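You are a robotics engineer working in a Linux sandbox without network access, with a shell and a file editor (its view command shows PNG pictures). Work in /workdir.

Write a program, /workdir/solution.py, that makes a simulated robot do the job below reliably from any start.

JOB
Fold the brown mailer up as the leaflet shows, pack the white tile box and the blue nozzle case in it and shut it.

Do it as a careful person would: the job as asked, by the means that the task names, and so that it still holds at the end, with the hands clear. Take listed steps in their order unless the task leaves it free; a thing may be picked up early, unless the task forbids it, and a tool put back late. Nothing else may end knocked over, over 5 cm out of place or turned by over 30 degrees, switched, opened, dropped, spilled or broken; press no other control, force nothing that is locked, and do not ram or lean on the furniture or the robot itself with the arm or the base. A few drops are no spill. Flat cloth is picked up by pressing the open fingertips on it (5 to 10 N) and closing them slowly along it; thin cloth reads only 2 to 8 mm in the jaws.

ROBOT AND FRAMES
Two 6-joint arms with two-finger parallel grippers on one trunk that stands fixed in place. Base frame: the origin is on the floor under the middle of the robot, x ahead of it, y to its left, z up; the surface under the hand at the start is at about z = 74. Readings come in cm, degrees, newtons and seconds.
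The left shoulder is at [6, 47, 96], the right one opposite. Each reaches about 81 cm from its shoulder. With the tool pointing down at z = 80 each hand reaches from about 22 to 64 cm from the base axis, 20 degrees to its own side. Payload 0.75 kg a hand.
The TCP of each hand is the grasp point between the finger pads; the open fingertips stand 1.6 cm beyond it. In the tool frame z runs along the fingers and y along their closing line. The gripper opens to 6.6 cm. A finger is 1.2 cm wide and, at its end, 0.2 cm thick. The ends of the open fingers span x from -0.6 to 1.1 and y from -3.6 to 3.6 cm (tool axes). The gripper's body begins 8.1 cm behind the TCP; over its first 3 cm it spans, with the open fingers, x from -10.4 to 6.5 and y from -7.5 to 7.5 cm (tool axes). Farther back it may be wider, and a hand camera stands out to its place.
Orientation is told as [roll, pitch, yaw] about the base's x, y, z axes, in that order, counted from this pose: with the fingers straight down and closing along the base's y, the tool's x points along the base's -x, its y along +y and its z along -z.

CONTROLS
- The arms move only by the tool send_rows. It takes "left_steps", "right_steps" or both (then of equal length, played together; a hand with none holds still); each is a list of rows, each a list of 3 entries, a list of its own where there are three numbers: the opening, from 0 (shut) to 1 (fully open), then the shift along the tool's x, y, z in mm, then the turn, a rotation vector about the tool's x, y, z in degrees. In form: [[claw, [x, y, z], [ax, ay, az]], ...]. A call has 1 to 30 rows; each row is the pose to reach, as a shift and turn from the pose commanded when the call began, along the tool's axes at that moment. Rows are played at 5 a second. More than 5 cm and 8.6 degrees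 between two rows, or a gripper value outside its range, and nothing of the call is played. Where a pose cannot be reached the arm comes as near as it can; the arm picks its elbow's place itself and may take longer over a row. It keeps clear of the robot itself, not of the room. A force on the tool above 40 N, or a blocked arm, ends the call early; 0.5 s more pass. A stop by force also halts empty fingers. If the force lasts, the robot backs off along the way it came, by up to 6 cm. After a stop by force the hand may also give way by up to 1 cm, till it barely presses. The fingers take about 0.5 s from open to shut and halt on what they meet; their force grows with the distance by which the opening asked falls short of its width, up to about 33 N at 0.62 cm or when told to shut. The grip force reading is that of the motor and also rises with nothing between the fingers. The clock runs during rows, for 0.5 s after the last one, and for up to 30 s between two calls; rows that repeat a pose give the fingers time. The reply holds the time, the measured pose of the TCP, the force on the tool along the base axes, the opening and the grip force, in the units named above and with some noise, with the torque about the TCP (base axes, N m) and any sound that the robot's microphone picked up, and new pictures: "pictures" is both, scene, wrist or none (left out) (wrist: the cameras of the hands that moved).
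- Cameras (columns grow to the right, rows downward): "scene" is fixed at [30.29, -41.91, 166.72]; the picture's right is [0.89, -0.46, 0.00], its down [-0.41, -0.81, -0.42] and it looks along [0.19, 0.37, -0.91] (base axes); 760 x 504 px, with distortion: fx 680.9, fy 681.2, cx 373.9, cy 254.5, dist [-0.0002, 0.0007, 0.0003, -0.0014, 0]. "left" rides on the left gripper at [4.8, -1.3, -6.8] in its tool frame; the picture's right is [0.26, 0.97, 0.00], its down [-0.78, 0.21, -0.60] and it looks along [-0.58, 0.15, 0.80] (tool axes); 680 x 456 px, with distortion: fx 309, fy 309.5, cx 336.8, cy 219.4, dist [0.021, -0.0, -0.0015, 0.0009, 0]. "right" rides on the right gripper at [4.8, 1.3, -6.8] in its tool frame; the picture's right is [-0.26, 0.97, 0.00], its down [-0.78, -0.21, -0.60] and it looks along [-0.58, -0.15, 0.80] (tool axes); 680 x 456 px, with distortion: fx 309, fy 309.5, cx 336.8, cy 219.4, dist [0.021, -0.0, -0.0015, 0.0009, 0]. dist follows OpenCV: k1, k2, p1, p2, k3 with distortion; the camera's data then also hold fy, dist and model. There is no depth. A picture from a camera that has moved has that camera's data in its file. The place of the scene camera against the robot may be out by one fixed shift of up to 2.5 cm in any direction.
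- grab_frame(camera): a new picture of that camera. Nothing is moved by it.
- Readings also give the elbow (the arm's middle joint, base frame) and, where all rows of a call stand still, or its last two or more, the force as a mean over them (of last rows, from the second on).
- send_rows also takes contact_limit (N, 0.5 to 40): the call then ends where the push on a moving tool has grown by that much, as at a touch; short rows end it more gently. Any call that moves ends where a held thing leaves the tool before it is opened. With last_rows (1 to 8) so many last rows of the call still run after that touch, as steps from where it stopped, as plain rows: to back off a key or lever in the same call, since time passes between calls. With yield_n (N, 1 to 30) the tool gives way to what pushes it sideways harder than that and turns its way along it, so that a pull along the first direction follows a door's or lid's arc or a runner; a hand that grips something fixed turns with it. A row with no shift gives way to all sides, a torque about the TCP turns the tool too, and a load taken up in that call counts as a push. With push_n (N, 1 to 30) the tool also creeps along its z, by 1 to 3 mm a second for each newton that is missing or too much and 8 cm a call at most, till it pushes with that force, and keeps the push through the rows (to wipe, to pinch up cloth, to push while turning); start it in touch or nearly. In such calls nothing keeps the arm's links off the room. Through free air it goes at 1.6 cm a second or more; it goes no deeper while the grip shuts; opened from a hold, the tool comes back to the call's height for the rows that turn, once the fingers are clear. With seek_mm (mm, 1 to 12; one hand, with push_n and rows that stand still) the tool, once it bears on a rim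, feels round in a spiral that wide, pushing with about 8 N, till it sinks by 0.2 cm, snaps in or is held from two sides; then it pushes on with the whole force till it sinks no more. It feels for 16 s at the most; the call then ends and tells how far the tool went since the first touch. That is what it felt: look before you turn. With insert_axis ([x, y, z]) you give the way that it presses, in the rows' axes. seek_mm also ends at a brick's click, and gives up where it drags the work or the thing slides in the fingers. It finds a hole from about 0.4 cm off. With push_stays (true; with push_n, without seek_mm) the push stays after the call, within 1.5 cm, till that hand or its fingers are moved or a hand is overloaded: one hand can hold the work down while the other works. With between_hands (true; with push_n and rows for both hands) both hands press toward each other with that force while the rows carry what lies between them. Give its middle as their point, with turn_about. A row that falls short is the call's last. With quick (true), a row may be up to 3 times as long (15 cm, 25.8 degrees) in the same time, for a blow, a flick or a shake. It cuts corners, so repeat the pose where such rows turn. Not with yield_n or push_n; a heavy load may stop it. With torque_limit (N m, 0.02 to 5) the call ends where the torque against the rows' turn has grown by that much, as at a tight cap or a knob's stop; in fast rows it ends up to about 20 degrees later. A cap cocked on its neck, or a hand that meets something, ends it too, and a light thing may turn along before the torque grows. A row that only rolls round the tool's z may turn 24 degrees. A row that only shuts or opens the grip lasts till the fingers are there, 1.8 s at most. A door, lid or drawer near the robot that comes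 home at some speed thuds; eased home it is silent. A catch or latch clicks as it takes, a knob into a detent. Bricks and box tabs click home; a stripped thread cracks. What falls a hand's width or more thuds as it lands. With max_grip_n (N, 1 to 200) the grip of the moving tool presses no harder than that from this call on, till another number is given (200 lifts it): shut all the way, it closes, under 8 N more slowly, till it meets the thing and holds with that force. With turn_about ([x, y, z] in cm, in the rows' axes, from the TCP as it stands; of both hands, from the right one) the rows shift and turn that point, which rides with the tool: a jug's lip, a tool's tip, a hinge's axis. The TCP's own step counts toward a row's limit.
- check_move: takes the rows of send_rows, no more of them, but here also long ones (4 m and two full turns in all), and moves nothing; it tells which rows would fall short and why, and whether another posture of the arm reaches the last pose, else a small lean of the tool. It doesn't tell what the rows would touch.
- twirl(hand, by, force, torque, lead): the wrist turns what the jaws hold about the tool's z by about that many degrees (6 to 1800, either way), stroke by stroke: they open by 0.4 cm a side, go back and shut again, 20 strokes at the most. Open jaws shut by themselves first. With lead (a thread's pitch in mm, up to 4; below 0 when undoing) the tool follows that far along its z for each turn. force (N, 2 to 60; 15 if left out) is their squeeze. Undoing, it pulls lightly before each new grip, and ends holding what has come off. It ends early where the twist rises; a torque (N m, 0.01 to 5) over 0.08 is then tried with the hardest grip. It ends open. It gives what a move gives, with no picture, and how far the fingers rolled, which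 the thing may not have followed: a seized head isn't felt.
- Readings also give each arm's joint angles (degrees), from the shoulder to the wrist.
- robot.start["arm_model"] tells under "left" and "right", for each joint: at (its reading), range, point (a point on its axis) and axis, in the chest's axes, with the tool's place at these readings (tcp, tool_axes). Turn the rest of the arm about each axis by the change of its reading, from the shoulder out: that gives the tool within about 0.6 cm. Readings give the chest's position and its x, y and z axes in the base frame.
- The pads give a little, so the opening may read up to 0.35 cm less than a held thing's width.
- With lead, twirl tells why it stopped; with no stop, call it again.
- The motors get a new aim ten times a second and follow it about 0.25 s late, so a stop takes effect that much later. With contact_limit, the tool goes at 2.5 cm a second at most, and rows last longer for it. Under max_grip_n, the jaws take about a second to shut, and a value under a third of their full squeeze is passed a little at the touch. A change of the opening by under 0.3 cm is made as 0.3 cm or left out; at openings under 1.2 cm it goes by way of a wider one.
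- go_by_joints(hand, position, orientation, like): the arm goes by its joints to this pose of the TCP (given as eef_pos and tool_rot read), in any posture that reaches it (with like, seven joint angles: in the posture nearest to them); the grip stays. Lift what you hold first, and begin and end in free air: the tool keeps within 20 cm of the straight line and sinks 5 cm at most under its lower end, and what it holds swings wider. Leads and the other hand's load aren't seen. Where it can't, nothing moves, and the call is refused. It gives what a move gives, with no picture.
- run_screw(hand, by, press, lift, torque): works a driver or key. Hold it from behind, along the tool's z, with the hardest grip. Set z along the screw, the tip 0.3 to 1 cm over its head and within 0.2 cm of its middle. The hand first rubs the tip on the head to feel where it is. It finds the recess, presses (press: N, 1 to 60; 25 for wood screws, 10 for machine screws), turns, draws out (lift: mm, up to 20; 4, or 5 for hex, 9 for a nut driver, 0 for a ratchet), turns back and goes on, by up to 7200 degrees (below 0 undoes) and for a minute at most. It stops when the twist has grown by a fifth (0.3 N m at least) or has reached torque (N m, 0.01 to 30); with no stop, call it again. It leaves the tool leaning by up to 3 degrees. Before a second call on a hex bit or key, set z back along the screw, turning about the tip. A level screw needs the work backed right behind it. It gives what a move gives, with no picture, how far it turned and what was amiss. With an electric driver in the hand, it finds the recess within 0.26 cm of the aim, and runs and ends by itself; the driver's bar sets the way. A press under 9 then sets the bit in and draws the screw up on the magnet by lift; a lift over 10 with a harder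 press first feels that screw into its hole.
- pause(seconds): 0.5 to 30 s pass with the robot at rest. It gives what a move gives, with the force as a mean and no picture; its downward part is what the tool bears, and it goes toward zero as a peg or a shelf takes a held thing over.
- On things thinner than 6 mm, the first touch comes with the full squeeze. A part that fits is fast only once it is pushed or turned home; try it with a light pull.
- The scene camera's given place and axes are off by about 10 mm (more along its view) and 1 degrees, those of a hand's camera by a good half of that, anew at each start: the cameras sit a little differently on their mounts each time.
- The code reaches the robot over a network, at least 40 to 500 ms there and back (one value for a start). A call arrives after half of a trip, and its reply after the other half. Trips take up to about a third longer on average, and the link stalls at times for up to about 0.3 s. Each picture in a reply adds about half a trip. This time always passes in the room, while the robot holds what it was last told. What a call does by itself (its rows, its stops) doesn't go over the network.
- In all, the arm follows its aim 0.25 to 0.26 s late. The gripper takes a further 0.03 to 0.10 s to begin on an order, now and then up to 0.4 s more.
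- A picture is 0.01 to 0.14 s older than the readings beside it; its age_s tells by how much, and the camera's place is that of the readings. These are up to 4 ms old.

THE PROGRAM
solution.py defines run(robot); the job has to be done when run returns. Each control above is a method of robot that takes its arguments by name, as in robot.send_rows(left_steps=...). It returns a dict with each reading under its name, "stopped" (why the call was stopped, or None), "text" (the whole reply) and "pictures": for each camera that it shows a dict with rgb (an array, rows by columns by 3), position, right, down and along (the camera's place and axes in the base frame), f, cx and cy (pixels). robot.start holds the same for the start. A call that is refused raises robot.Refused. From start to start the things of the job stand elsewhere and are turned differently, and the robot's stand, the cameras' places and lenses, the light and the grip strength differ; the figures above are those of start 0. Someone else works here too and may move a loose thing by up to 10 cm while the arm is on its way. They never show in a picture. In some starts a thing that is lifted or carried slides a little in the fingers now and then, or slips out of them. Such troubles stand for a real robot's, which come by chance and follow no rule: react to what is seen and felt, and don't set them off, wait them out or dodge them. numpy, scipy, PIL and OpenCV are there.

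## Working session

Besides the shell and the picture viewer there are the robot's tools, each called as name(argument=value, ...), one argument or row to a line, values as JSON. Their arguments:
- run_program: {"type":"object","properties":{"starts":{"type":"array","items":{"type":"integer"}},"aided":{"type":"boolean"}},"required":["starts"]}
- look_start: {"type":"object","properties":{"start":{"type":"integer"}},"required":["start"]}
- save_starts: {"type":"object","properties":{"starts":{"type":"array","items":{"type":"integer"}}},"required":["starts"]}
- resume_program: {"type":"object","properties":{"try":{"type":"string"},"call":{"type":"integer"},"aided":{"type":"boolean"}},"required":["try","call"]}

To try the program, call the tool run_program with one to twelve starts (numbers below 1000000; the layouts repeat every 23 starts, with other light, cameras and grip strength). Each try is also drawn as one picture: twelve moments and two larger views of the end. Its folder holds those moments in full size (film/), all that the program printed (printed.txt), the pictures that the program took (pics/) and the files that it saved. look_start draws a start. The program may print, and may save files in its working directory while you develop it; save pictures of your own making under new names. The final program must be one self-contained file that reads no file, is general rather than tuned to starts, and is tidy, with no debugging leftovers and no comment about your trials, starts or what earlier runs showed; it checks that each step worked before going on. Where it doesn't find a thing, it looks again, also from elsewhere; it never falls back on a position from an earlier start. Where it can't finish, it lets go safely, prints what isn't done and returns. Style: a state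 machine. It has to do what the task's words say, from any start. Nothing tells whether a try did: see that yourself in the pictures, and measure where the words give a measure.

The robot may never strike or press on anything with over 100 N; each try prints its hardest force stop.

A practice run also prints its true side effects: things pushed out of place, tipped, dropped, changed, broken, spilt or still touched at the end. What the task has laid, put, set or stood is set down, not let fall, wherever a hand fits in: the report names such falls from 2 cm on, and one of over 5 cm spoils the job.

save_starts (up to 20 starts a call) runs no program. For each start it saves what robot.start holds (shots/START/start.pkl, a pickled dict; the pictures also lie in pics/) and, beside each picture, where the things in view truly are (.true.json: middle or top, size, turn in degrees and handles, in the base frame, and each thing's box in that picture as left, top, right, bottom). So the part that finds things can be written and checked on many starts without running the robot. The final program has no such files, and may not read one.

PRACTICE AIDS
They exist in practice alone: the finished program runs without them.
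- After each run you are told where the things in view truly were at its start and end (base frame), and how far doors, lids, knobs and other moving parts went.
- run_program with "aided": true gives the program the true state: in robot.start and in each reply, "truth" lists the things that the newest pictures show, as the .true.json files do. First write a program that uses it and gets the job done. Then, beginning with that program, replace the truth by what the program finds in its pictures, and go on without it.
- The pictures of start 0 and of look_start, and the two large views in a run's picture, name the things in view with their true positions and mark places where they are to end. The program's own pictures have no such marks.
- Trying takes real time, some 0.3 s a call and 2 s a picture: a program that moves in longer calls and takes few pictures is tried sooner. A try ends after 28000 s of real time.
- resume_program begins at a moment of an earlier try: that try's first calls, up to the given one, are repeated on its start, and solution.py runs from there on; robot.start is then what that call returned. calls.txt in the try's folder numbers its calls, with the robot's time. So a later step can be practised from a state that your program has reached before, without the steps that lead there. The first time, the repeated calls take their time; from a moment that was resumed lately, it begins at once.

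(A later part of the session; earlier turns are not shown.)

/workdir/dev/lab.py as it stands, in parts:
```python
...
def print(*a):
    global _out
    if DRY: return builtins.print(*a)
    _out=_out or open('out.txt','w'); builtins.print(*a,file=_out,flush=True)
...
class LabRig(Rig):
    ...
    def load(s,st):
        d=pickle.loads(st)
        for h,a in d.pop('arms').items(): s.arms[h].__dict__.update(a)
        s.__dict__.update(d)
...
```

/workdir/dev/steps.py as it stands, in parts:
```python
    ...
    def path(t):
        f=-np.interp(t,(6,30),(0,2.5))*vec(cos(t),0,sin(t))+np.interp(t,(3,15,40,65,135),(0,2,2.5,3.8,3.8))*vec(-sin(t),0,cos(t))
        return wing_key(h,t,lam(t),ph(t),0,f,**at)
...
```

```bash
cd /workdir; python3 /tmp/top.py; ls runs/036_start11 runs/036_start11/pics | head -40; ls runs/004_start11/pics | wc -l; cat runs/036_start11/out.txt | cut -c1-200 | head -120
```

```text
0 cam [ 30. -42. 167.] f681 chest [0.02, -0.02, 96.0] | brown [39.3, -17.6] -7 | white [43.8, 12.0] -64 | blue  [60.2, -37.0] -65
1 cam [ 23.  -2. 174.] f565 chest [0.01, 0.0, 96.01] | brown [26.6, -0.1] -16 | white [27.5, 28.8] -115 | blue  [49.0, -28.3] -108
2 cam [ 25. -17. 169.] f490 chest [0.01, 0.01, 96.0] | brown [35.6, -19.1] 11 | white [44.7, 13.2] -81 | blue  [57.6, -42.1] -77
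3 cam [  2.  -5. 167.] f518 chest [0.0, 0.0, 96.0] | brown [27.4, -4.7] -11 | white [35.5, 32.3] -103 | blue  [32.9, -29.4] -93
4 cam [ 27. -25. 172.] f443 chest [0.01, 0.0, 95.98] | brown [38.1, -17.0] -8 | white [50.1, 10.6] -98 | blue  [51.2, -37.5] -77
5 cam [ 22.  11. 171.] f556 chest [0.01, -0.0, 96.0] | brown [30.4, 24.0] -3 | white [49.8, 41.1] -112 | blue  [42.5, -11.7] -131
6 cam [ 17. -13. 174.] f367 chest [0.01, -0.01, 96.0] | brown [34.1, -6.0] -16 | white [38.6, 28.7] -97 | blue  [29.2, -31.3] -117
7 cam [ 10. -17. 166.] f587 chest [-0.0, 0.01, 95.99] | brown [28.7, -6.9] -6 | white [40.7, 14.3] -46 | blue  [46.4, -35.4] -84
8 cam [ 19.  -7. 168.] f499 chest [-0.02, -0.0, 96.0] | brown [28.1, -3.3] 17 | white [47.5, 22.8] -72 | blue  [39.6, -25.8] -125
9 cam [ 31. -40. 166.] f450 chest [0.0, 0.01, 95.99] | brown [41.0, -14.8] -16 | white [44.5, 15.1] -78 | blue  [48.6, -41.2] -119
10 cam [  2. -19. 170.] f484 chest [-0.01, -0.0, 96.01] | brown [31.0, -5.9] -17 | white [26.8, 22.7] -43 | blue  [32.5, -38.1] -129
11 cam [ 21. -11. 168.] f554 chest [0.01, -0.0, 96.03] | brown [32.0, 5.1] -4 | white [40.5, 28.8] -66 | blue  [42.2, -24.0] -121
12 cam [ 13. -29. 170.] f515 chest [0.01, 0.01, 96.0] | brown [36.8, -14.6] 18 | white [47.7, 12.8] -108 | blue  [32.8, -51.2] -64
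13 cam [ 22.  -1. 172.] f603 chest [-0.02, -0.01, 96.0] | brown [35.6, -4.4] -25 | white [42.1, 24.3] -64 | blue  [51.2, -26.1] -97
14 cam [ 11.  -4. 170.] f607 chest [0.02, 0.01, 95.98] | brown [29.6, 4.8] 25 | white [32.7, 32.1] -81 | blue  [43.1, -23.8] -113
15 cam [ 24.  13. 188.] f647 chest [0.02, 0.01, 96.01] | brown [30.4, -5.7] -60 | white [59.2, 9.2] -109 | blue  [31.2, -30.0] -109
16 cam [ 13.   6. 200.] f674 chest [0.01, -0.0, 96.0] | brown [38.3, -14.0] 32 | white [42.7, 9.1] -92 | blue  [57.6, -40.7] -106
17 cam [  7.  10. 171.] f461 chest [-0.02, 0.01, 95.99] | brown [35.8, 5.3] 11 | white [29.4, 34.4] -48 | blue  [42.4, -28.5] -122
18 cam [ 29. -32. 164.] f482 chest [-0.0, -0.0, 96.01] | brown [36.2, -18.1] 31 | white [44.5, 7.9] -55 | blue  [50.0, -40.5] -64
19 cam [ 21. -16. 173.] f467 chest [0.0, 0.01, 96.01] | brown [32.6, -13.8] 11 | white [37.3, 13.6] -71 | blue  [41.7, -43.9] -69
20 cam [ 16. -18. 168.] f506 chest [-0.01, -0.01, 95.99] | brown [25.0, -0.1] 31 | white [46.0, 22.1] -73 | blue  [36.6, -27.8] -100
21 cam [  9.  24. 178.] f586 chest [-0.0, 0.01, 95.99] | brown [38.8, -25.5] 15 | white [54.4, 12.9] -83 | blue  [50.3, -38.6] -85
22 cam [ 30. -18. 167.] f538 chest [0.01, 0.0, 95.99] | brown [39.4, -22.4] 0 | white [45.7, 8.4] -95 | blue  [51.8, -39.1] -89
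runs/036_start11:
calls.txt
film
film.png
log.pkl
out.txt
pics
printed.txt
solution.py

runs/036_start11/pics:
000_left.json
000_left.png
000_right.json
000_right.png
000_scene.json
000_scene.png
029_scene.json
029_scene.png
041_scene.json
041_scene.png
64
#2 down t=5.8 |l[-0.1 11.7  0.3] d[-0.1  0.2  0. ] F[ 1  0 13] w0.0 |r[ -0.2 -11.8   0.3] d[-0.2 -0.3  0. ] F[ -5 -11  18] w0.0 |box[32.0, 5.1] -4 
#3 drag t=9.3 |l[3.2 6.8 0.3] d[0.2 0.2 0. ] F[-8  7  8] w0.0 |r[  5.4 -17.3   0.3] d[ 0.7 -0.9  0.1] F[3 5 1] w0.0 |box[35.6, 0.2] 0 
#4 dragged t=11.1 |box[35.6, 0.2] 0 
#7 held t=15.8 |l[0.8 0.5 0.3] d[ 0.  0. -0.] F[-4  2 21] w0.0 |box[35.6, 0.2] 0 
#9 pried t=23.6 |r[-6.4 -5.2  3.5] d[0.2 0.  0.1] F[-9  0 -9] w6.59 |box[35.7, 0.4] 2 F=27
#10 off t=25.7 |r[-7.8 -5.3  3.7] d[ 0.  -0.1  0.3] F[ 6 10 -7] w6.59 |box[35.7, 0.4] 2 F=8
#13 pried t=37.4 |r[-3.2 -5.3  5. ] d[ 0.2 -0.5 -0.1] F[-7 -4 -2] w3.51 |box[35.8, 0.4] 3 F=85
#14 up t=39.8 |r[-5.2 -4.6  4. ] d[-0.4  0.2  0.2] F[-8 -9  3] w1.36 |box[35.8, 0.4] 3 F=76
#15 pinched t=41.9 |r[-4.8 -4.6  4. ] d[-0.   0.2  0.2] F[-4 -3  1] w0.23 |box[35.8, 0.4] 3 F=85
#17 alone t=45.8 |r[-4.6 -4.7  4. ] d[0.1 0.1 0.2] F[-5 -6 13] w0.23 |box[35.9, 0.2] 2 F=87
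#19 tilt t=51.9 |r[-4.8 -5.3  4.8] d[-0.1  0.3  0.4] F[ 6  9 -3] w0.23 |l[16.7 12.8  2. ] d[ 0.3 -0.1  0.1] F[-7  4  3] w3.31 |box[35.8, 0.0] 3 t7 rO=3 rP=3 F=88
#22 under t=57.1 |r[-4.6 -4.8  4. ] d[0.  0.  0.2] F[-1 -2 20] w0.23 |l[16.8  9.   1.8] d[ 0.3 -0.2 -0.1] F[-8  5  5] w3.31 |box[36.1, -0.1] 2 t1 F=89 B=4 lW=9
#24 wing t=60.6 |l[16.4  8.7  2. ] d[ 0.6  0.6 -0.4] F[11 -4 -2] w0.2 |box[36.1, -0.2] 1 F=88 L=3 lW=38
#25 arc 25 t=62.8 |l[15.5  8.8  5.3] d[ 0.8  0.7 -0.2] F[11 -6 -9] w0.2 |box[36.1, -0.2] 1 t4 F=92 B=9 L=8 lW=34
#26 arc 48 t=65.1 |l[13.3  9.1  9.3] d[1.3 1.  0.6] F[13 -2 -5] w0.2 |box[35.9, -0.1] 2 t12 lO=2 rO=3 F=101 B=15 L=14 lW=30
#27 arc 70 t=67.0 |l[11.2  9.6 10.3] d[1.3 1.4 0.2] F[14  1 -4] w0.2 |box[35.8, 0.0] 3 t6 F=96 B=40 L=3 lW=27
#28 arc 95 t=69.0 |l[ 8.8  9.7 10.7] d[1.6 1.5 0.2] F[15 -1  0] w0.2 |box[35.7, 0.0] 4 F=91 B=66 L=-12 lW=27
#29 arc 112 t=70.5 |l[ 8.   9.8 10.9] d[2.5 1.6 0.9] F[14  3 17] w0.27 |box[35.7, 0.0] 4 F=91 B=72 L=-13 lW=24
#30 arc 126 t=72.0 |l[ 7.5  9.8 11.1] d[3.2 1.6 1.8] F[14  1 24] w0.35 |box[35.7, 0.0] 4 F=90 B=74 L=-12 lW=22
#33 let go t=77.3 |l[ 9.6 13.1 11.5] d[-0.1 -0.1  0.2] F[ 8 -5 -8] w2.65 |box[35.8, -0.1] 4 F=89 B=34 lW=17
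```

View /tmp/a.png

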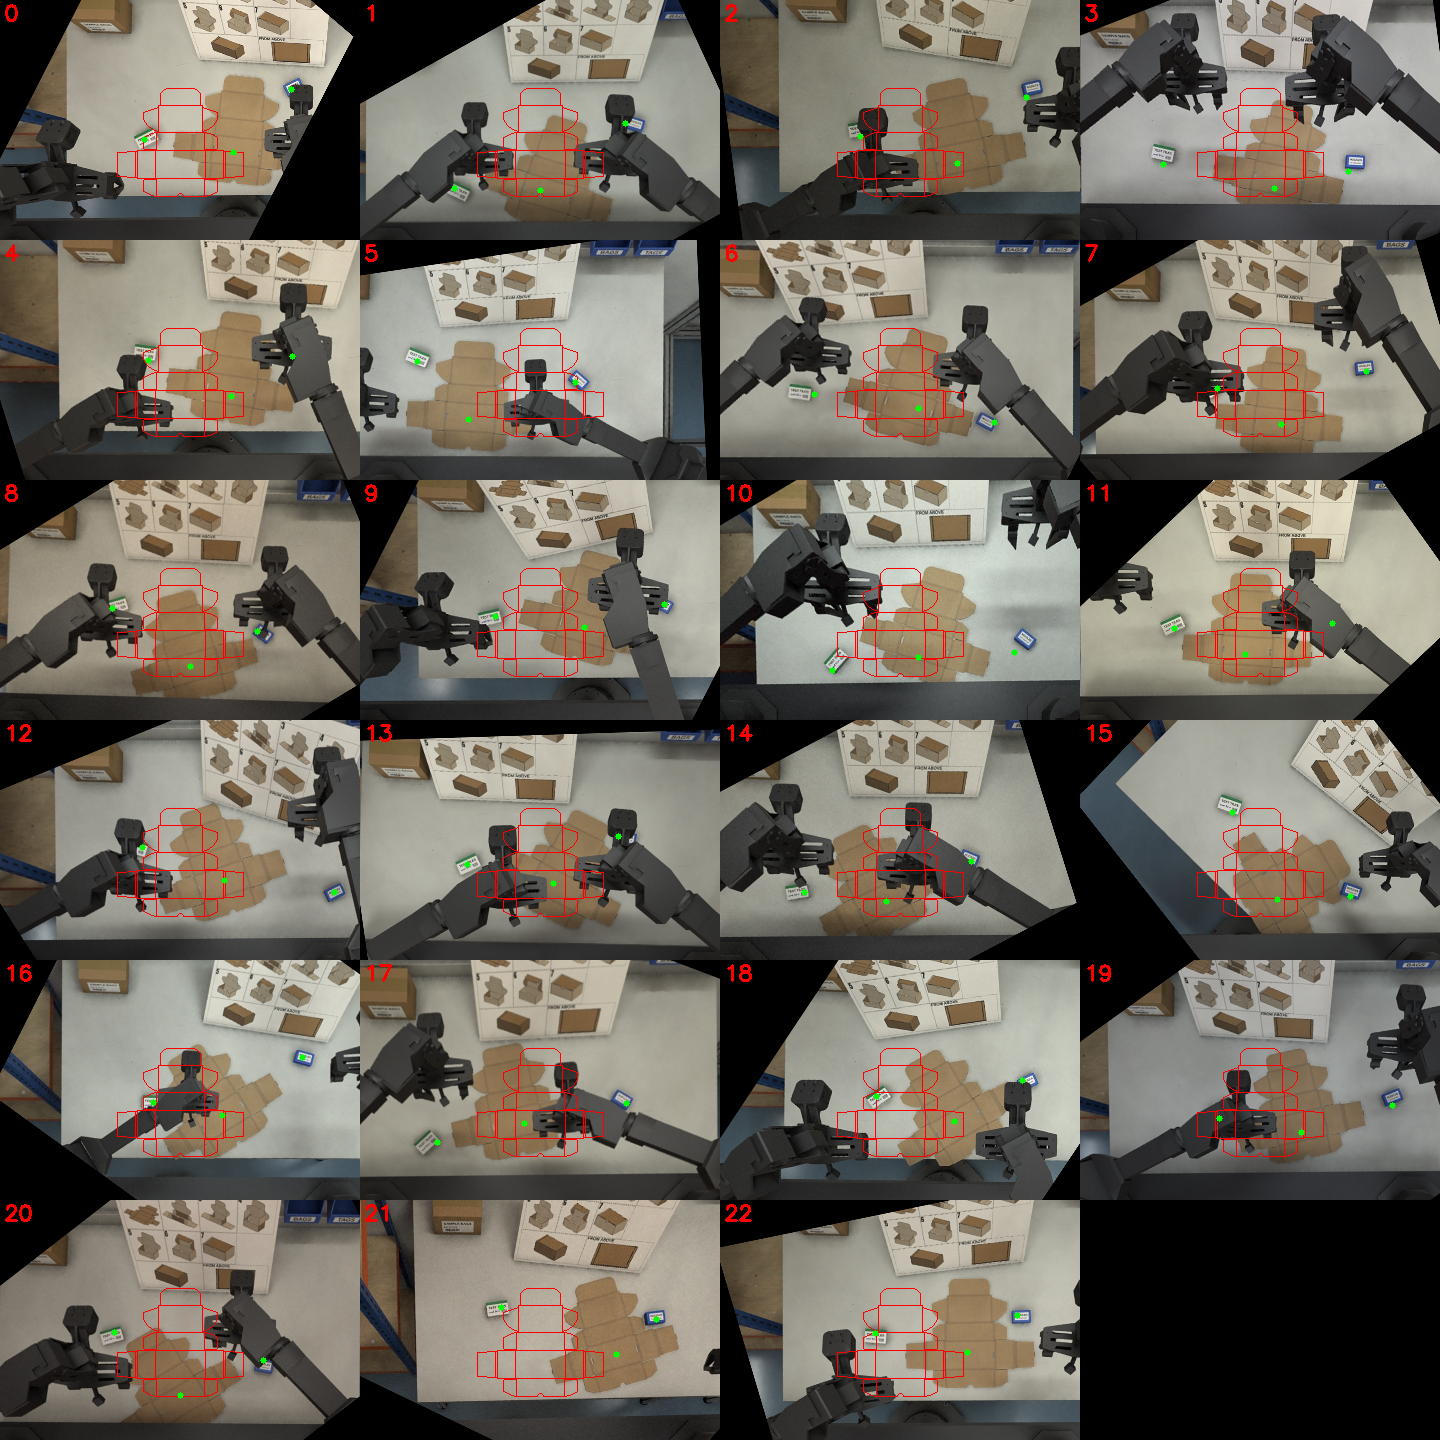

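```bash
cd /workdir; for d in runs/03[6-9]* runs/04*; do echo $d $(ls $d/pics | grep scene.png | tr '\n' ' ') $(ls $d/pics | grep -c -E "(left|right).png"); done; python3 - <<'E'
import cv2,glob,numpy as np
f=[x for x in sorted(glob.glob('runs/03[6-9]*/pics/*scene.png')+glob.glob('runs/04[0-49]*/pics/*scene.png')) if '000_' not in x]
print(len(f))
f=f[::max(1,len(f)//20)][:20]
ims=[]
for x in f:
    im=cv2.imread(x)[60:400,150:560]; im=cv2.resize(im,(375,311),interpolation=cv2.INTER_AREA); cv2.putText(im,x[5:8]+' '+x[-13:-10],(4,16),0,.5,(0,0,255),1); ims.append(im)
while len(ims)%4: ims.append(ims[0]*0)
cv2.imwrite('/tmp/a.png',np.vstack([np.hstack(ims[i:i+4]) for i in range(0,len(ims),4)]))
E
```

```text
runs/036_start11 000_scene.png 029_scene.png 041_scene.png 2
runs/037_start11 049_scene.png 089_scene.png 102_scene.png 0
runs/038_start11 053_scene.png 095_scene.png 096_scene.png 0
runs/039_start11 100_scene.png 108_scene.png 0
runs/040_start11 117_scene.png 163_scene.png 0
runs/041_start11 177_scene.png 195_scene.png 212_scene.png 217_scene.png 0
runs/042_start11 194_scene.png 212_scene.png 264_scene.png 271_scene.png 0
runs/043_start11 196_scene.png 216_scene.png 235_scene.png 1
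runs/044_start11 282_scene.png 295_scene.png 0
runs/045_start11 284_scene.png 303_scene.png 0
runs/046_start11 285_scene.png 297_scene.png 299_scene.png 0
runs/047_start11 286_scene.png 299_scene.png 301_scene.png 0
runs/048_start11 285_scene.png 307_scene.png 309_scene.png 0
runs/049_start11 308_scene.png 310_scene.png 0
27
```

View /tmp/a.png

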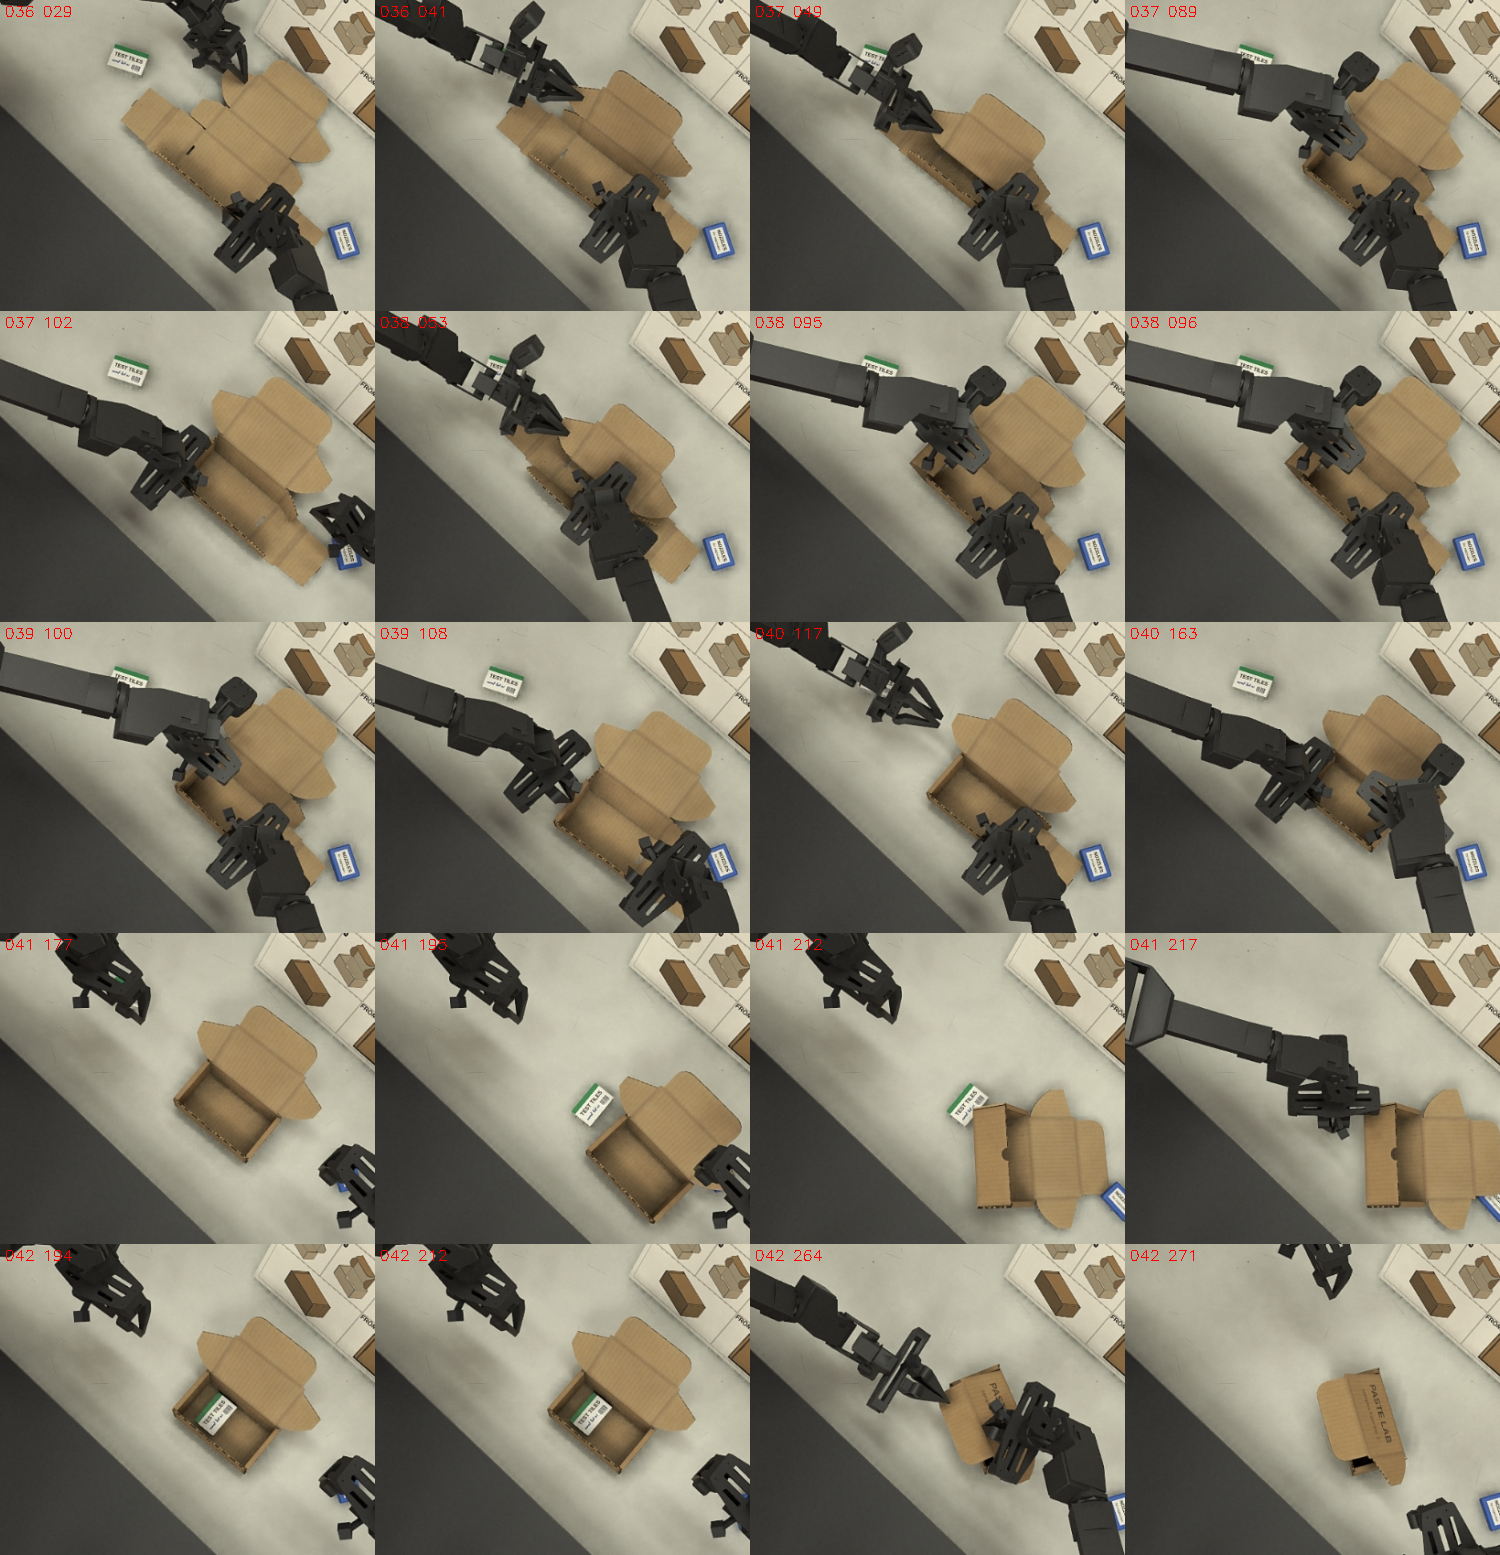

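```bash
cd /workdir; python3 - <<'E'
import pickle,numpy as np,json
np.set_printoptions(precision=3,suppress=True,linewidth=200)
for i in range(23):
    st=pickle.load(open(f'shots/{i}/start.pkl','rb'))
    o=f'{i}'
    for c in('scene','left'):
        p=st['pictures'][c]; o+=f" | {p['rgb'].shape[:2]} f{p['f']:.0f} {p.get('model')} {np.array(p['dist'])[[0,1]]}"
    T=json.load(open(f'shots/{i}/pics/000_scene.true.json')); T=T if isinstance(T,list) else T['things']
    o+=' '+str([(t['size']) for t in T if t['name'] in('white tile box','blue nozzle case')])
    o+=f" L{np.round(st['left_eef_pos'])} R{np.round(st['right_eef_pos'])}"
    print(o)
print(st['pictures']['left'].keys()); print([k for k in st]); print([ (t['name']) for t in T]); print([t for t in T if 'leaflet' in t['name'] or t['name']=='brown mailer'])
E
python3 - <<'E'
import cv2,glob,numpy as np
f=sorted(glob.glob('/workdir/runs/004_start6/pics/*left.png'))[1:7]+sorted(glob.glob('/workdir/runs/004_start11/pics/*right.png'))[1:4]+glob.glob('/workdir/runs/043_start11/pics/*left.png')+glob.glob('/workdir/runs/043_start11/pics/*right.png')
ims=[cv2.resize(cv2.imread(x),(500,335),interpolation=cv2.INTER_AREA) for x in f]
while len(ims)%3: ims.append(ims[0]*0)
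cv2.imwrite('/tmp/a.png',np.vstack([np.hstack(ims[i:i+3]) for i in range(0,len(ims),3)]))
E
```

```text
0 | (504, 760) f681 radial [-0.     0.001] | (456, 680) f309 radial [ 0.021 -0.   ] [[7.0, 4.5, 1.7], [6.0, 4.0, 1.8]] L[ 29.   3. 107.] R[ 36. -40. 100.]
1 | (504, 760) f565 radial [-0.     0.001] | (456, 680) f309 radial [ 0.021 -0.   ] [[7.0, 4.5, 1.7], [6.0, 4.0, 1.8]] L[ 32.  14. 100.] R[ 33. -14. 106.]
2 | (504, 760) f490 radial [-0.     0.001] | (456, 680) f309 radial [ 0.021 -0.   ] [[7.0, 4.5, 1.7], [6.0, 4.0, 1.8]] L[ 29.  -1. 104.] R[ 40. -38. 103.]
3 | (504, 760) f518 radial [-0.     0.001] | (456, 680) f309 radial [ 0.021 -0.   ] [[7.0, 4.5, 1.7], [6.0, 4.0, 1.8]] L[39. 14. 98.] R[ 33. -13. 105.]
4 | (504, 760) f443 radial [-0.     0.001] | (456, 680) f309 radial [ 0.021 -0.   ] [[7.0, 4.5, 1.7], [6.0, 4.0, 1.8]] L[ 29.  -1. 100.] R[ 41. -32. 106.]
5 | (504, 760) f556 radial [-0.     0.001] | (456, 680) f309 radial [ 0.021 -0.   ] [[7.0, 4.5, 1.7], [6.0, 4.0, 1.8]] L[31. 44. 97.] R[28.  5. 94.]
6 | (504, 760) f367 radial [-0.     0.001] | (456, 680) f309 radial [ 0.021 -0.   ] [[7.0, 4.5, 1.7], [6.0, 4.0, 1.8]] L[40. 11. 97.] R[ 35. -22. 104.]
7 | (504, 760) f587 radial [-0.     0.001] | (456, 680) f309 radial [ 0.021 -0.   ] [[7.0, 4.5, 1.7], [6.0, 4.0, 1.8]] L[ 29.   3. 106.] R[ 41. -26. 104.]
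8 | (504, 760) f499 radial [-0.     0.001] | (456, 680) f309 radial [ 0.021 -0.   ] [[7.0, 4.5, 1.7], [6.0, 4.0, 1.8]] L[ 32.  14. 102.] R[ 37. -20. 101.]
9 | (504, 760) f450 radial [-0.     0.001] | (456, 680) f309 radial [ 0.021 -0.   ] [[7.0, 4.5, 1.7], [6.0, 4.0, 1.8]] L[ 35.   2. 102.] R[ 43. -34. 104.]
10 | (504, 760) f484 radial [-0.     0.001] | (456, 680) f309 radial [ 0.021 -0.   ] [[7.0, 4.5, 1.7], [6.0, 4.0, 1.8]] L[ 28.   5. 107.] R[ 44. -33. 104.]
11 | (504, 760) f554 radial [-0.     0.001] | (456, 680) f309 radial [ 0.021 -0.   ] [[7.0, 4.5, 1.7], [6.0, 4.0, 1.8]] L[ 41.  26. 103.] R[ 33. -11. 103.]
12 | (504, 760) f515 radial [-0.     0.001] | (456, 680) f309 radial [ 0.021 -0.   ] [[7.0, 4.5, 1.7], [6.0, 4.0, 1.8]] L[ 29.  -1. 100.] R[ 40. -40. 103.]
13 | (504, 760) f603 radial [-0.     0.001] | (456, 680) f309 radial [ 0.021 -0.   ] [[7.0, 4.5, 1.7], [6.0, 4.0, 1.8]] L[ 28.   7. 107.] R[ 33. -13. 105.]
14 | (504, 760) f607 radial [-0.     0.001] | (456, 680) f309 radial [ 0.021 -0.   ] [[7.0, 4.5, 1.7], [6.0, 4.0, 1.8]] L[ 31.  18. 106.] R[ 28.  -6. 105.]
15 | (504, 760) f647 radial [-0.     0.001] | (456, 680) f309 radial [ 0.021 -0.   ] [[7.0, 4.5, 1.7], [6.0, 4.0, 1.8]] L[37. 66. 97.] R[ 35. -28.  97.]
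16 | (504, 760) f674 radial [-0.     0.001] | (456, 680) f309 radial [ 0.021 -0.   ] [[7.0, 4.5, 1.7], [6.0, 4.0, 1.8]] L[35.  0. 98.] R[ 41. -39. 107.]
17 | (504, 760) f461 radial [-0.     0.001] | (456, 680) f309 radial [ 0.021 -0.   ] [[7.0, 4.5, 1.7], [6.0, 4.0, 1.8]] L[ 35.  22. 100.] R[28. -6. 94.]
18 | (504, 760) f482 radial [-0.     0.001] | (456, 680) f309 radial [ 0.021 -0.   ] [[7.0, 4.5, 1.7], [6.0, 4.0, 1.8]] L[ 29.   1. 106.] R[ 29. -35. 104.]
19 | (504, 760) f467 radial [-0.     0.001] | (456, 680) f309 radial [ 0.021 -0.   ] [[7.0, 4.5, 1.7], [6.0, 4.0, 1.8]] L[29. -2. 97.] R[ 44. -36. 102.]
20 | (504, 760) f506 radial [-0.     0.001] | (456, 680) f309 radial [ 0.021 -0.   ] [[7.0, 4.5, 1.7], [6.0, 4.0, 1.8]] L[ 27.  10. 106.] R[ 37. -19.  99.]
21 | (504, 760) f586 radial [-0.     0.001] | (456, 680) f309 radial [ 0.021 -0.   ] [[7.0, 4.5, 1.7], [6.0, 4.0, 1.8]] L[40. 58. 93.] R[ 27. -36. 105.]
22 | (504, 760) f538 radial [-0.     0.001] | (456, 680) f309 radial [ 0.021 -0.   ] [[7.0, 4.5, 1.7], [6.0, 4.0, 1.8]] L[ 29.   2. 107.] R[ 38. -42. 103.]
dict_keys(['position', 'right', 'down', 'along', 'f', 'cx', 'cy', 'fy', 'dist', 'model', 'age_s', 'rgb'])
['stopped', 'text', 'time', 'left_eef_pos', 'left_tool_rot', 'left_contact_force', 'left_ft_torque', 'left_gripper_width', 'left_grasp_force', 'left_joint angles', 'left_elbow', 'right_eef_pos', 'right_tool_rot', 'right_contact_force', 'right_ft_torque', 'right_gripper_width', 'right_grasp_force', 'right_joint angles', 'right_elbow', 'chest position', 'chest axes', 'pictures', 'arm_model']
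['brown mailer', 'white tile box', 'brown mailer inside', 'blue nozzle case', 'brown mailer right inner wall', 'brown mailer right wall top', 'brown mailer right outer wall', 'brown mailer right front ear', 'brown mailer right back ear', 'brown mailer right lid wing', 'brown mailer left inner wall', 'brown mailer front wall', 'brown mailer left wall top', 'brown mailer left front ear', 'brown mailer back wall', 'brown mailer left outer wall']
[{'name': 'brown mailer', 'centre': [39.4, -22.4, 74.1], 'size': [16.6, 9.3, 0.3], 'yaw': -90.0, 'tilt': 0, 'foot_top_z': [74.0, 74.3], 'box': [358, 242, 464, 315]}]
```

View /tmp/a.png

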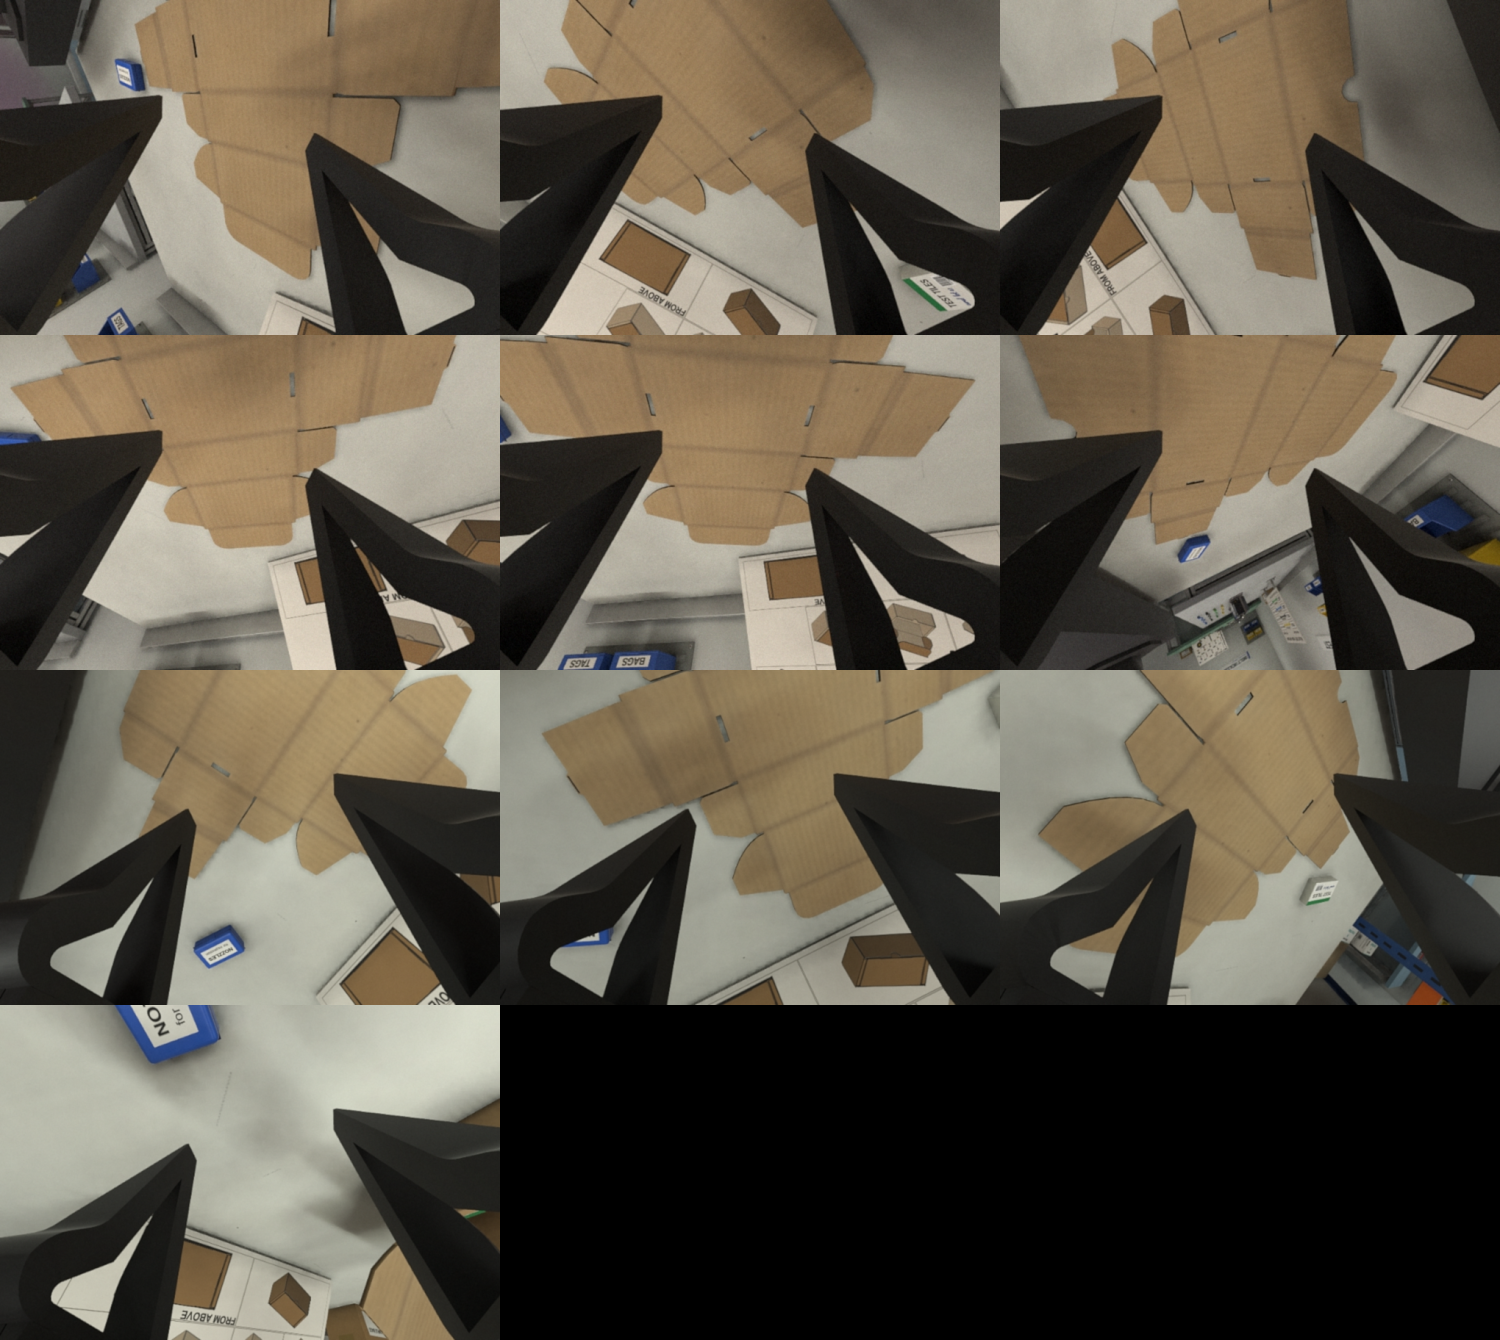

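```bash
cd /workdir; python3 - <<'E'
import pickle,numpy as np,cv2
np.set_printoptions(precision=3,suppress=True,linewidth=200)
for i in range(23):
    st=pickle.load(open(f'shots/{i}/start.pkl','rb')); o=f'{i:2}'
    for c in('scene','left','right'):
        f=cv2.GaussianBlur(st['pictures'][c]['rgb'].astype(np.float32),(0,0),.8); s=f.sum(2)+20; w=(f[...,0]-f[...,2])/s; lum=f.mean(2)
        tab=(lum>90)&(w<.09)&(w>-.05); w0=np.median(w[tab]); l0=np.median(lum[tab]); br=(w>w0+.09)&(lum>.4*l0)
        dark=lum[lum<.45*l0]
        o+=f" | t{w0:+.3f}±{np.subtract(*np.percentile(w[tab],[90,10]))/2:.3f} l{l0:3.0f} c{np.median(w[br])-w0 if br.sum()>2000 else 0:+.3f} l{np.median(lum[br]) if br.sum()>2000 else 0:3.0f}"
    print(o)
import glob
for r in('004_start6','004_start11'):
  for c in('left','right'):
    o=[]
    for x in sorted(glob.glob(f'runs/{r}/pics/*{c}.png')):
        f=cv2.GaussianBlur(cv2.imread(x)[...,::-1].astype(np.float32),(0,0),.8); s=f.sum(2)+20; w=(f[...,0]-f[...,2])/s; lum=f.mean(2)
        tab=(lum>90)&(w<.09)&(w>-.05); w0=np.median(w[tab]); br=w>w0+.09; o.append((round(float(w0),3),int(np.percentile(lum[tab],80)),int(np.percentile(lum[br],80))))
    print(r,c,o)
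E
```

```text
 0 | t+0.036±0.007 l175 c+0.124 l130 | t+0.044±0.006 l162 c+0.124 l124 | t+0.045±0.006 l180 c+0.125 l131
 1 | t+0.018±0.007 l158 c+0.124 l 98 | t+0.046±0.007 l151 c+0.126 l107 | t-0.003±0.008 l147 c+0.127 l107
 2 | t+0.036±0.007 l134 c+0.125 l 86 | t+0.007±0.007 l144 c+0.123 l114 | t+0.045±0.007 l164 c+0.128 l117
 3 | t+0.006±0.007 l172 c+0.125 l105 | t+0.016±0.006 l167 c+0.124 l132 | t+0.045±0.008 l183 c+0.125 l129
 4 | t+0.044±0.008 l158 c+0.126 l103 | t+0.059±0.006 l158 c+0.127 l118 | t+0.028±0.008 l181 c+0.125 l113
 5 | t+0.010±0.007 l174 c+0.123 l117 | t+0.029±0.007 l160 c+0.125 l113 | t+0.041±0.007 l165 c+0.124 l113
 6 | t+0.024±0.008 l153 c+0.128 l 98 | t+0.038±0.007 l167 c+0.124 l125 | t+0.033±0.005 l156 c+0.125 l121
 7 | t+0.038±0.007 l160 c+0.123 l111 | t+0.061±0.006 l142 c+0.125 l109 | t+0.027±0.007 l142 c+0.127 l104
 8 | t+0.058±0.007 l141 c+0.125 l 91 | t+0.064±0.006 l155 c+0.125 l113 | t+0.044±0.007 l168 c+0.125 l132
 9 | t+0.022±0.007 l163 c+0.126 l112 | t+0.011±0.007 l155 c+0.125 l118 | t+0.030±0.007 l181 c+0.125 l125
10 | t+0.001±0.009 l168 c+0.124 l126 | t+0.005±0.008 l159 c+0.124 l120 | t+0.044±0.006 l177 c+0.124 l139
11 | t+0.041±0.007 l176 c+0.123 l126 | t+0.023±0.006 l168 c+0.120 l111 | t+0.023±0.009 l169 c+0.123 l132
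12 | t+0.019±0.008 l155 c+0.124 l109 | t+0.017±0.007 l145 c+0.125 l109 | t-0.001±0.008 l153 c+0.121 l120
13 | t+0.024±0.006 l152 c+0.127 l105 | t+0.026±0.007 l175 c+0.124 l125 | t+0.044±0.006 l172 c+0.125 l135
14 | t+0.023±0.008 l154 c+0.123 l 96 | t-0.032±0.061 l130 c+0.122 l104 | t+0.016±0.008 l145 c+0.125 l104
15 | t+0.017±0.006 l164 c+0.126 l105 | t-0.009±0.040 l115 c+0.121 l 75 | t+0.024±0.007 l145 c+0.129 l 93
16 | t+0.010±0.007 l168 c+0.122 l107 | t-0.016±0.006 l164 c+0.122 l127 | t-0.006±0.008 l173 c+0.124 l118
17 | t+0.038±0.008 l141 c+0.124 l 98 | t+0.044±0.007 l143 c+0.125 l108 | t+0.027±0.008 l162 c+0.128 l112
18 | t+0.016±0.007 l177 c+0.126 l125 | t+0.061±0.007 l134 c+0.126 l 97 | t+0.046±0.006 l177 c+0.126 l125
19 | t-0.001±0.008 l137 c+0.125 l 89 | t+0.002±0.006 l139 c+0.124 l102 | t+0.001±0.006 l156 c+0.126 l112
20 | t+0.045±0.006 l140 c+0.127 l 87 | t+0.030±0.006 l138 c+0.126 l 97 | t+0.032±0.006 l155 c+0.128 l105
21 | t+0.045±0.007 l153 c+0.123 l105 | t+0.026±0.032 l121 c+0.112 l 72 | t+0.035±0.008 l159 c+0.128 l109
22 | t+0.027±0.006 l167 c+0.125 l121 | t+0.020±0.007 l148 c+0.126 l114 | t+0.031±0.007 l193 c+0.127 l132
004_start6 left [(0.038, 188, 135), (0.036, 176, 129), (0.038, 179, 124), (0.038, 167, 119), (0.036, 187, 135), (0.036, 175, 126), (0.035, 160, 119), (0.036, 179, 127), (0.036, 177, 125), (0.035, 161, 116), (0.036, 186, 133), (0.04, 205, 139), (0.036, 166, 115), (0.036, 183, 130), (0.037, 177, 123)]
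004_start6 right [(0.033, 166, 124), (0.035, 171, 118), (0.034, 166, 109), (0.036, 183, 113), (0.033, 171, 112), (0.033, 182, 119), (0.033, 166, 109), (0.034, 153, 109), (0.035, 149, 106), (0.033, 158, 110), (0.033, 174, 119), (0.034, 154, 110), (0.034, 153, 104), (0.035, 157, 107), (0.033, 164, 112)]
004_start11 left [(0.023, 180, 133), (0.022, 175, 127), (0.019, 172, 122), (0.021, 179, 126), (0.022, 182, 125), (0.026, 179, 120), (0.021, 182, 128), (0.021, 178, 124), (0.021, 179, 124), (0.023, 177, 120), (0.024, 181, 121), (0.022, 176, 131), (0.023, 166, 113), (0.022, 182, 123), (0.022, 176, 123)]
004_start11 right [(0.023, 179, 135), (0.024, 181, 138), (0.024, 156, 119), (0.025, 162, 126), (0.025, 168, 129), (0.026, 166, 129), (0.024, 170, 135), (0.025, 158, 120), (0.025, 162, 124), (0.025, 176, 130), (0.025, 153, 119), (0.024, 179, 129), (0.025, 170, 127), (0.024, 181, 138), (0.024, 179, 132)]
```

```bash
cd /workdir; python3 - <<'E'
import sys; sys.path.insert(0,'dev')
import pickle,numpy as np,cv2,json,flat
ims=[]
for name in('white tile box','blue nozzle case'):
  L=[]
  for i in range(23):
    st=pickle.load(open(f'shots/{i}/start.pkl','rb'))
    for cn in('left','right','scene'):
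        c=st['pictures'][cn]; T=json.load(open(f'shots/{i}/pics/000_{cn}.true.json')); T=T if isinstance(T,list) else T['things']
        for t in T:
            if t['name']==name:
                b=t['box']; L.append(((b[2]-b[0])*(b[3]-b[1]),i,cn,t,c))
  L.sort(key=lambda a:-a[0])
  for _,i,cn,t,c in L[:10]+[l for l in L if l[2]=='scene'][::4][:5]:
    b=t['box']; cx,cy=(b[0]+b[2])//2,(b[1]+b[3])//2; r=int(max(b[2]-b[0],b[3]-b[1])*.9)
    im=cv2.getRectSubPix(c['rgb'][...,::-1].copy(),(2*r,2*r),(float(cx),float(cy))); im=cv2.resize(im,(250,250),interpolation=cv2.INTER_CUBIC); cv2.putText(im,f'{i} {cn} {t["yaw"]:.0f}',(4,16),0,.5,(0,0,255),1); ims.append(im)
cv2.imwrite('/tmp/a.png',np.vstack([np.hstack(ims[i:i+5]) for i in range(0,len(ims),5)]))
E
```

```text
Traceback (most recent call last):
  File "<stdin>", line 12, in <module>
KeyError: 'box'
```

View /tmp/a.png

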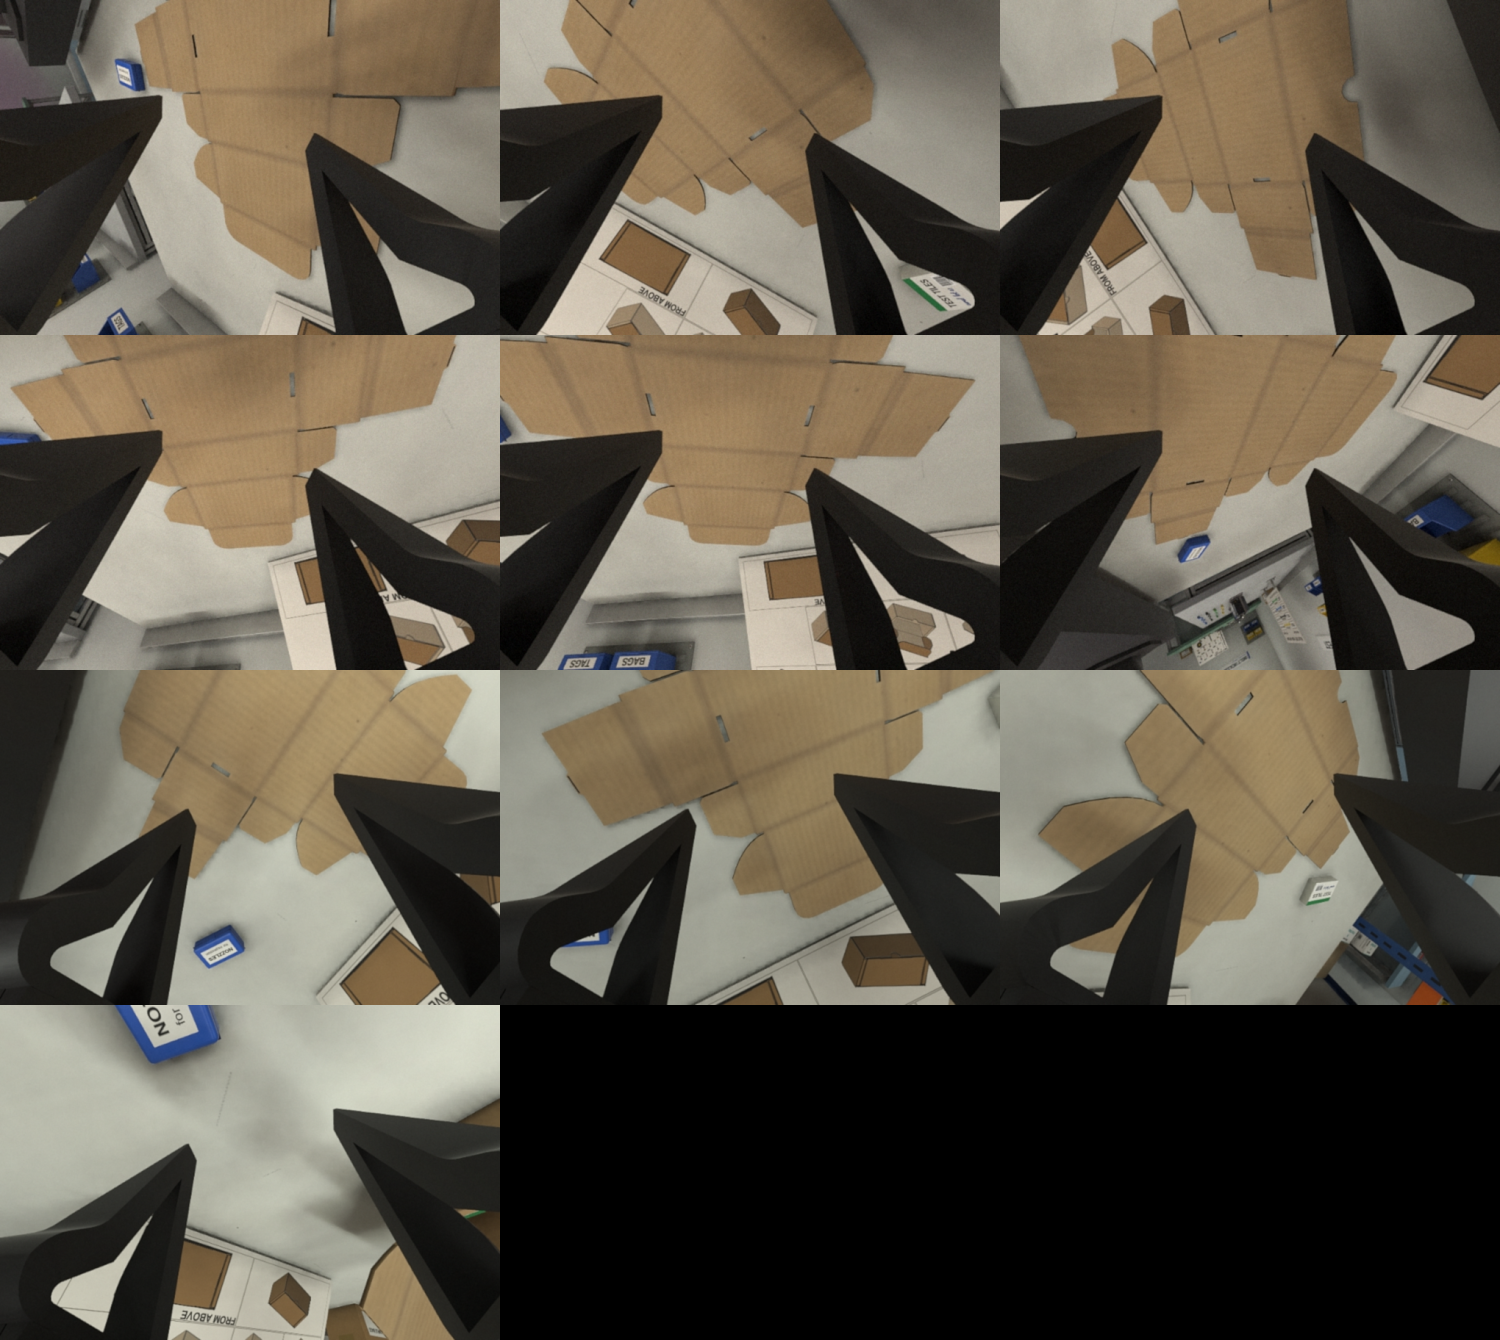

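```bash
cd /workdir; python3 - <<'E'
import sys; sys.path.insert(0,'dev')
import pickle,numpy as np,cv2,json,flat
ims=[]
for name in('white tile box','blue nozzle case'):
  L=[]
  for i in range(23):
    st=pickle.load(open(f'shots/{i}/start.pkl','rb'))
    for cn in('left','right','scene'):
        c=st['pictures'][cn]; T=json.load(open(f'shots/{i}/pics/000_{cn}.true.json')); T=T if isinstance(T,list) else T['things']
        for t in T:
            if t['name']==name and 'box' in t:
                b=t['box']; L.append(((b[2]-b[0])*(b[3]-b[1]),i,cn,t,c))
  L.sort(key=lambda a:-a[0])
  for _,i,cn,t,c in L[:6]+[l for l in L if l[2]=='scene'][::3][:4]:
    b=t['box']; cx,cy=(b[0]+b[2])//2,(b[1]+b[3])//2; r=int(max(b[2]-b[0],b[3]-b[1])*.9)
    im=cv2.getRectSubPix(c['rgb'][...,::-1].copy(),(2*r,2*r),(float(cx),float(cy))); im=cv2.resize(im,(250,250),interpolation=cv2.INTER_CUBIC); cv2.putText(im,f'{i} {cn} {t["yaw"]:.0f}',(4,16),0,.5,(0,0,255),1); ims.append(im)
cv2.imwrite('/tmp/a.png',np.vstack([np.hstack(ims[i:i+5]) for i in range(0,len(ims),5)]))
E
```

```text
(no output)
```

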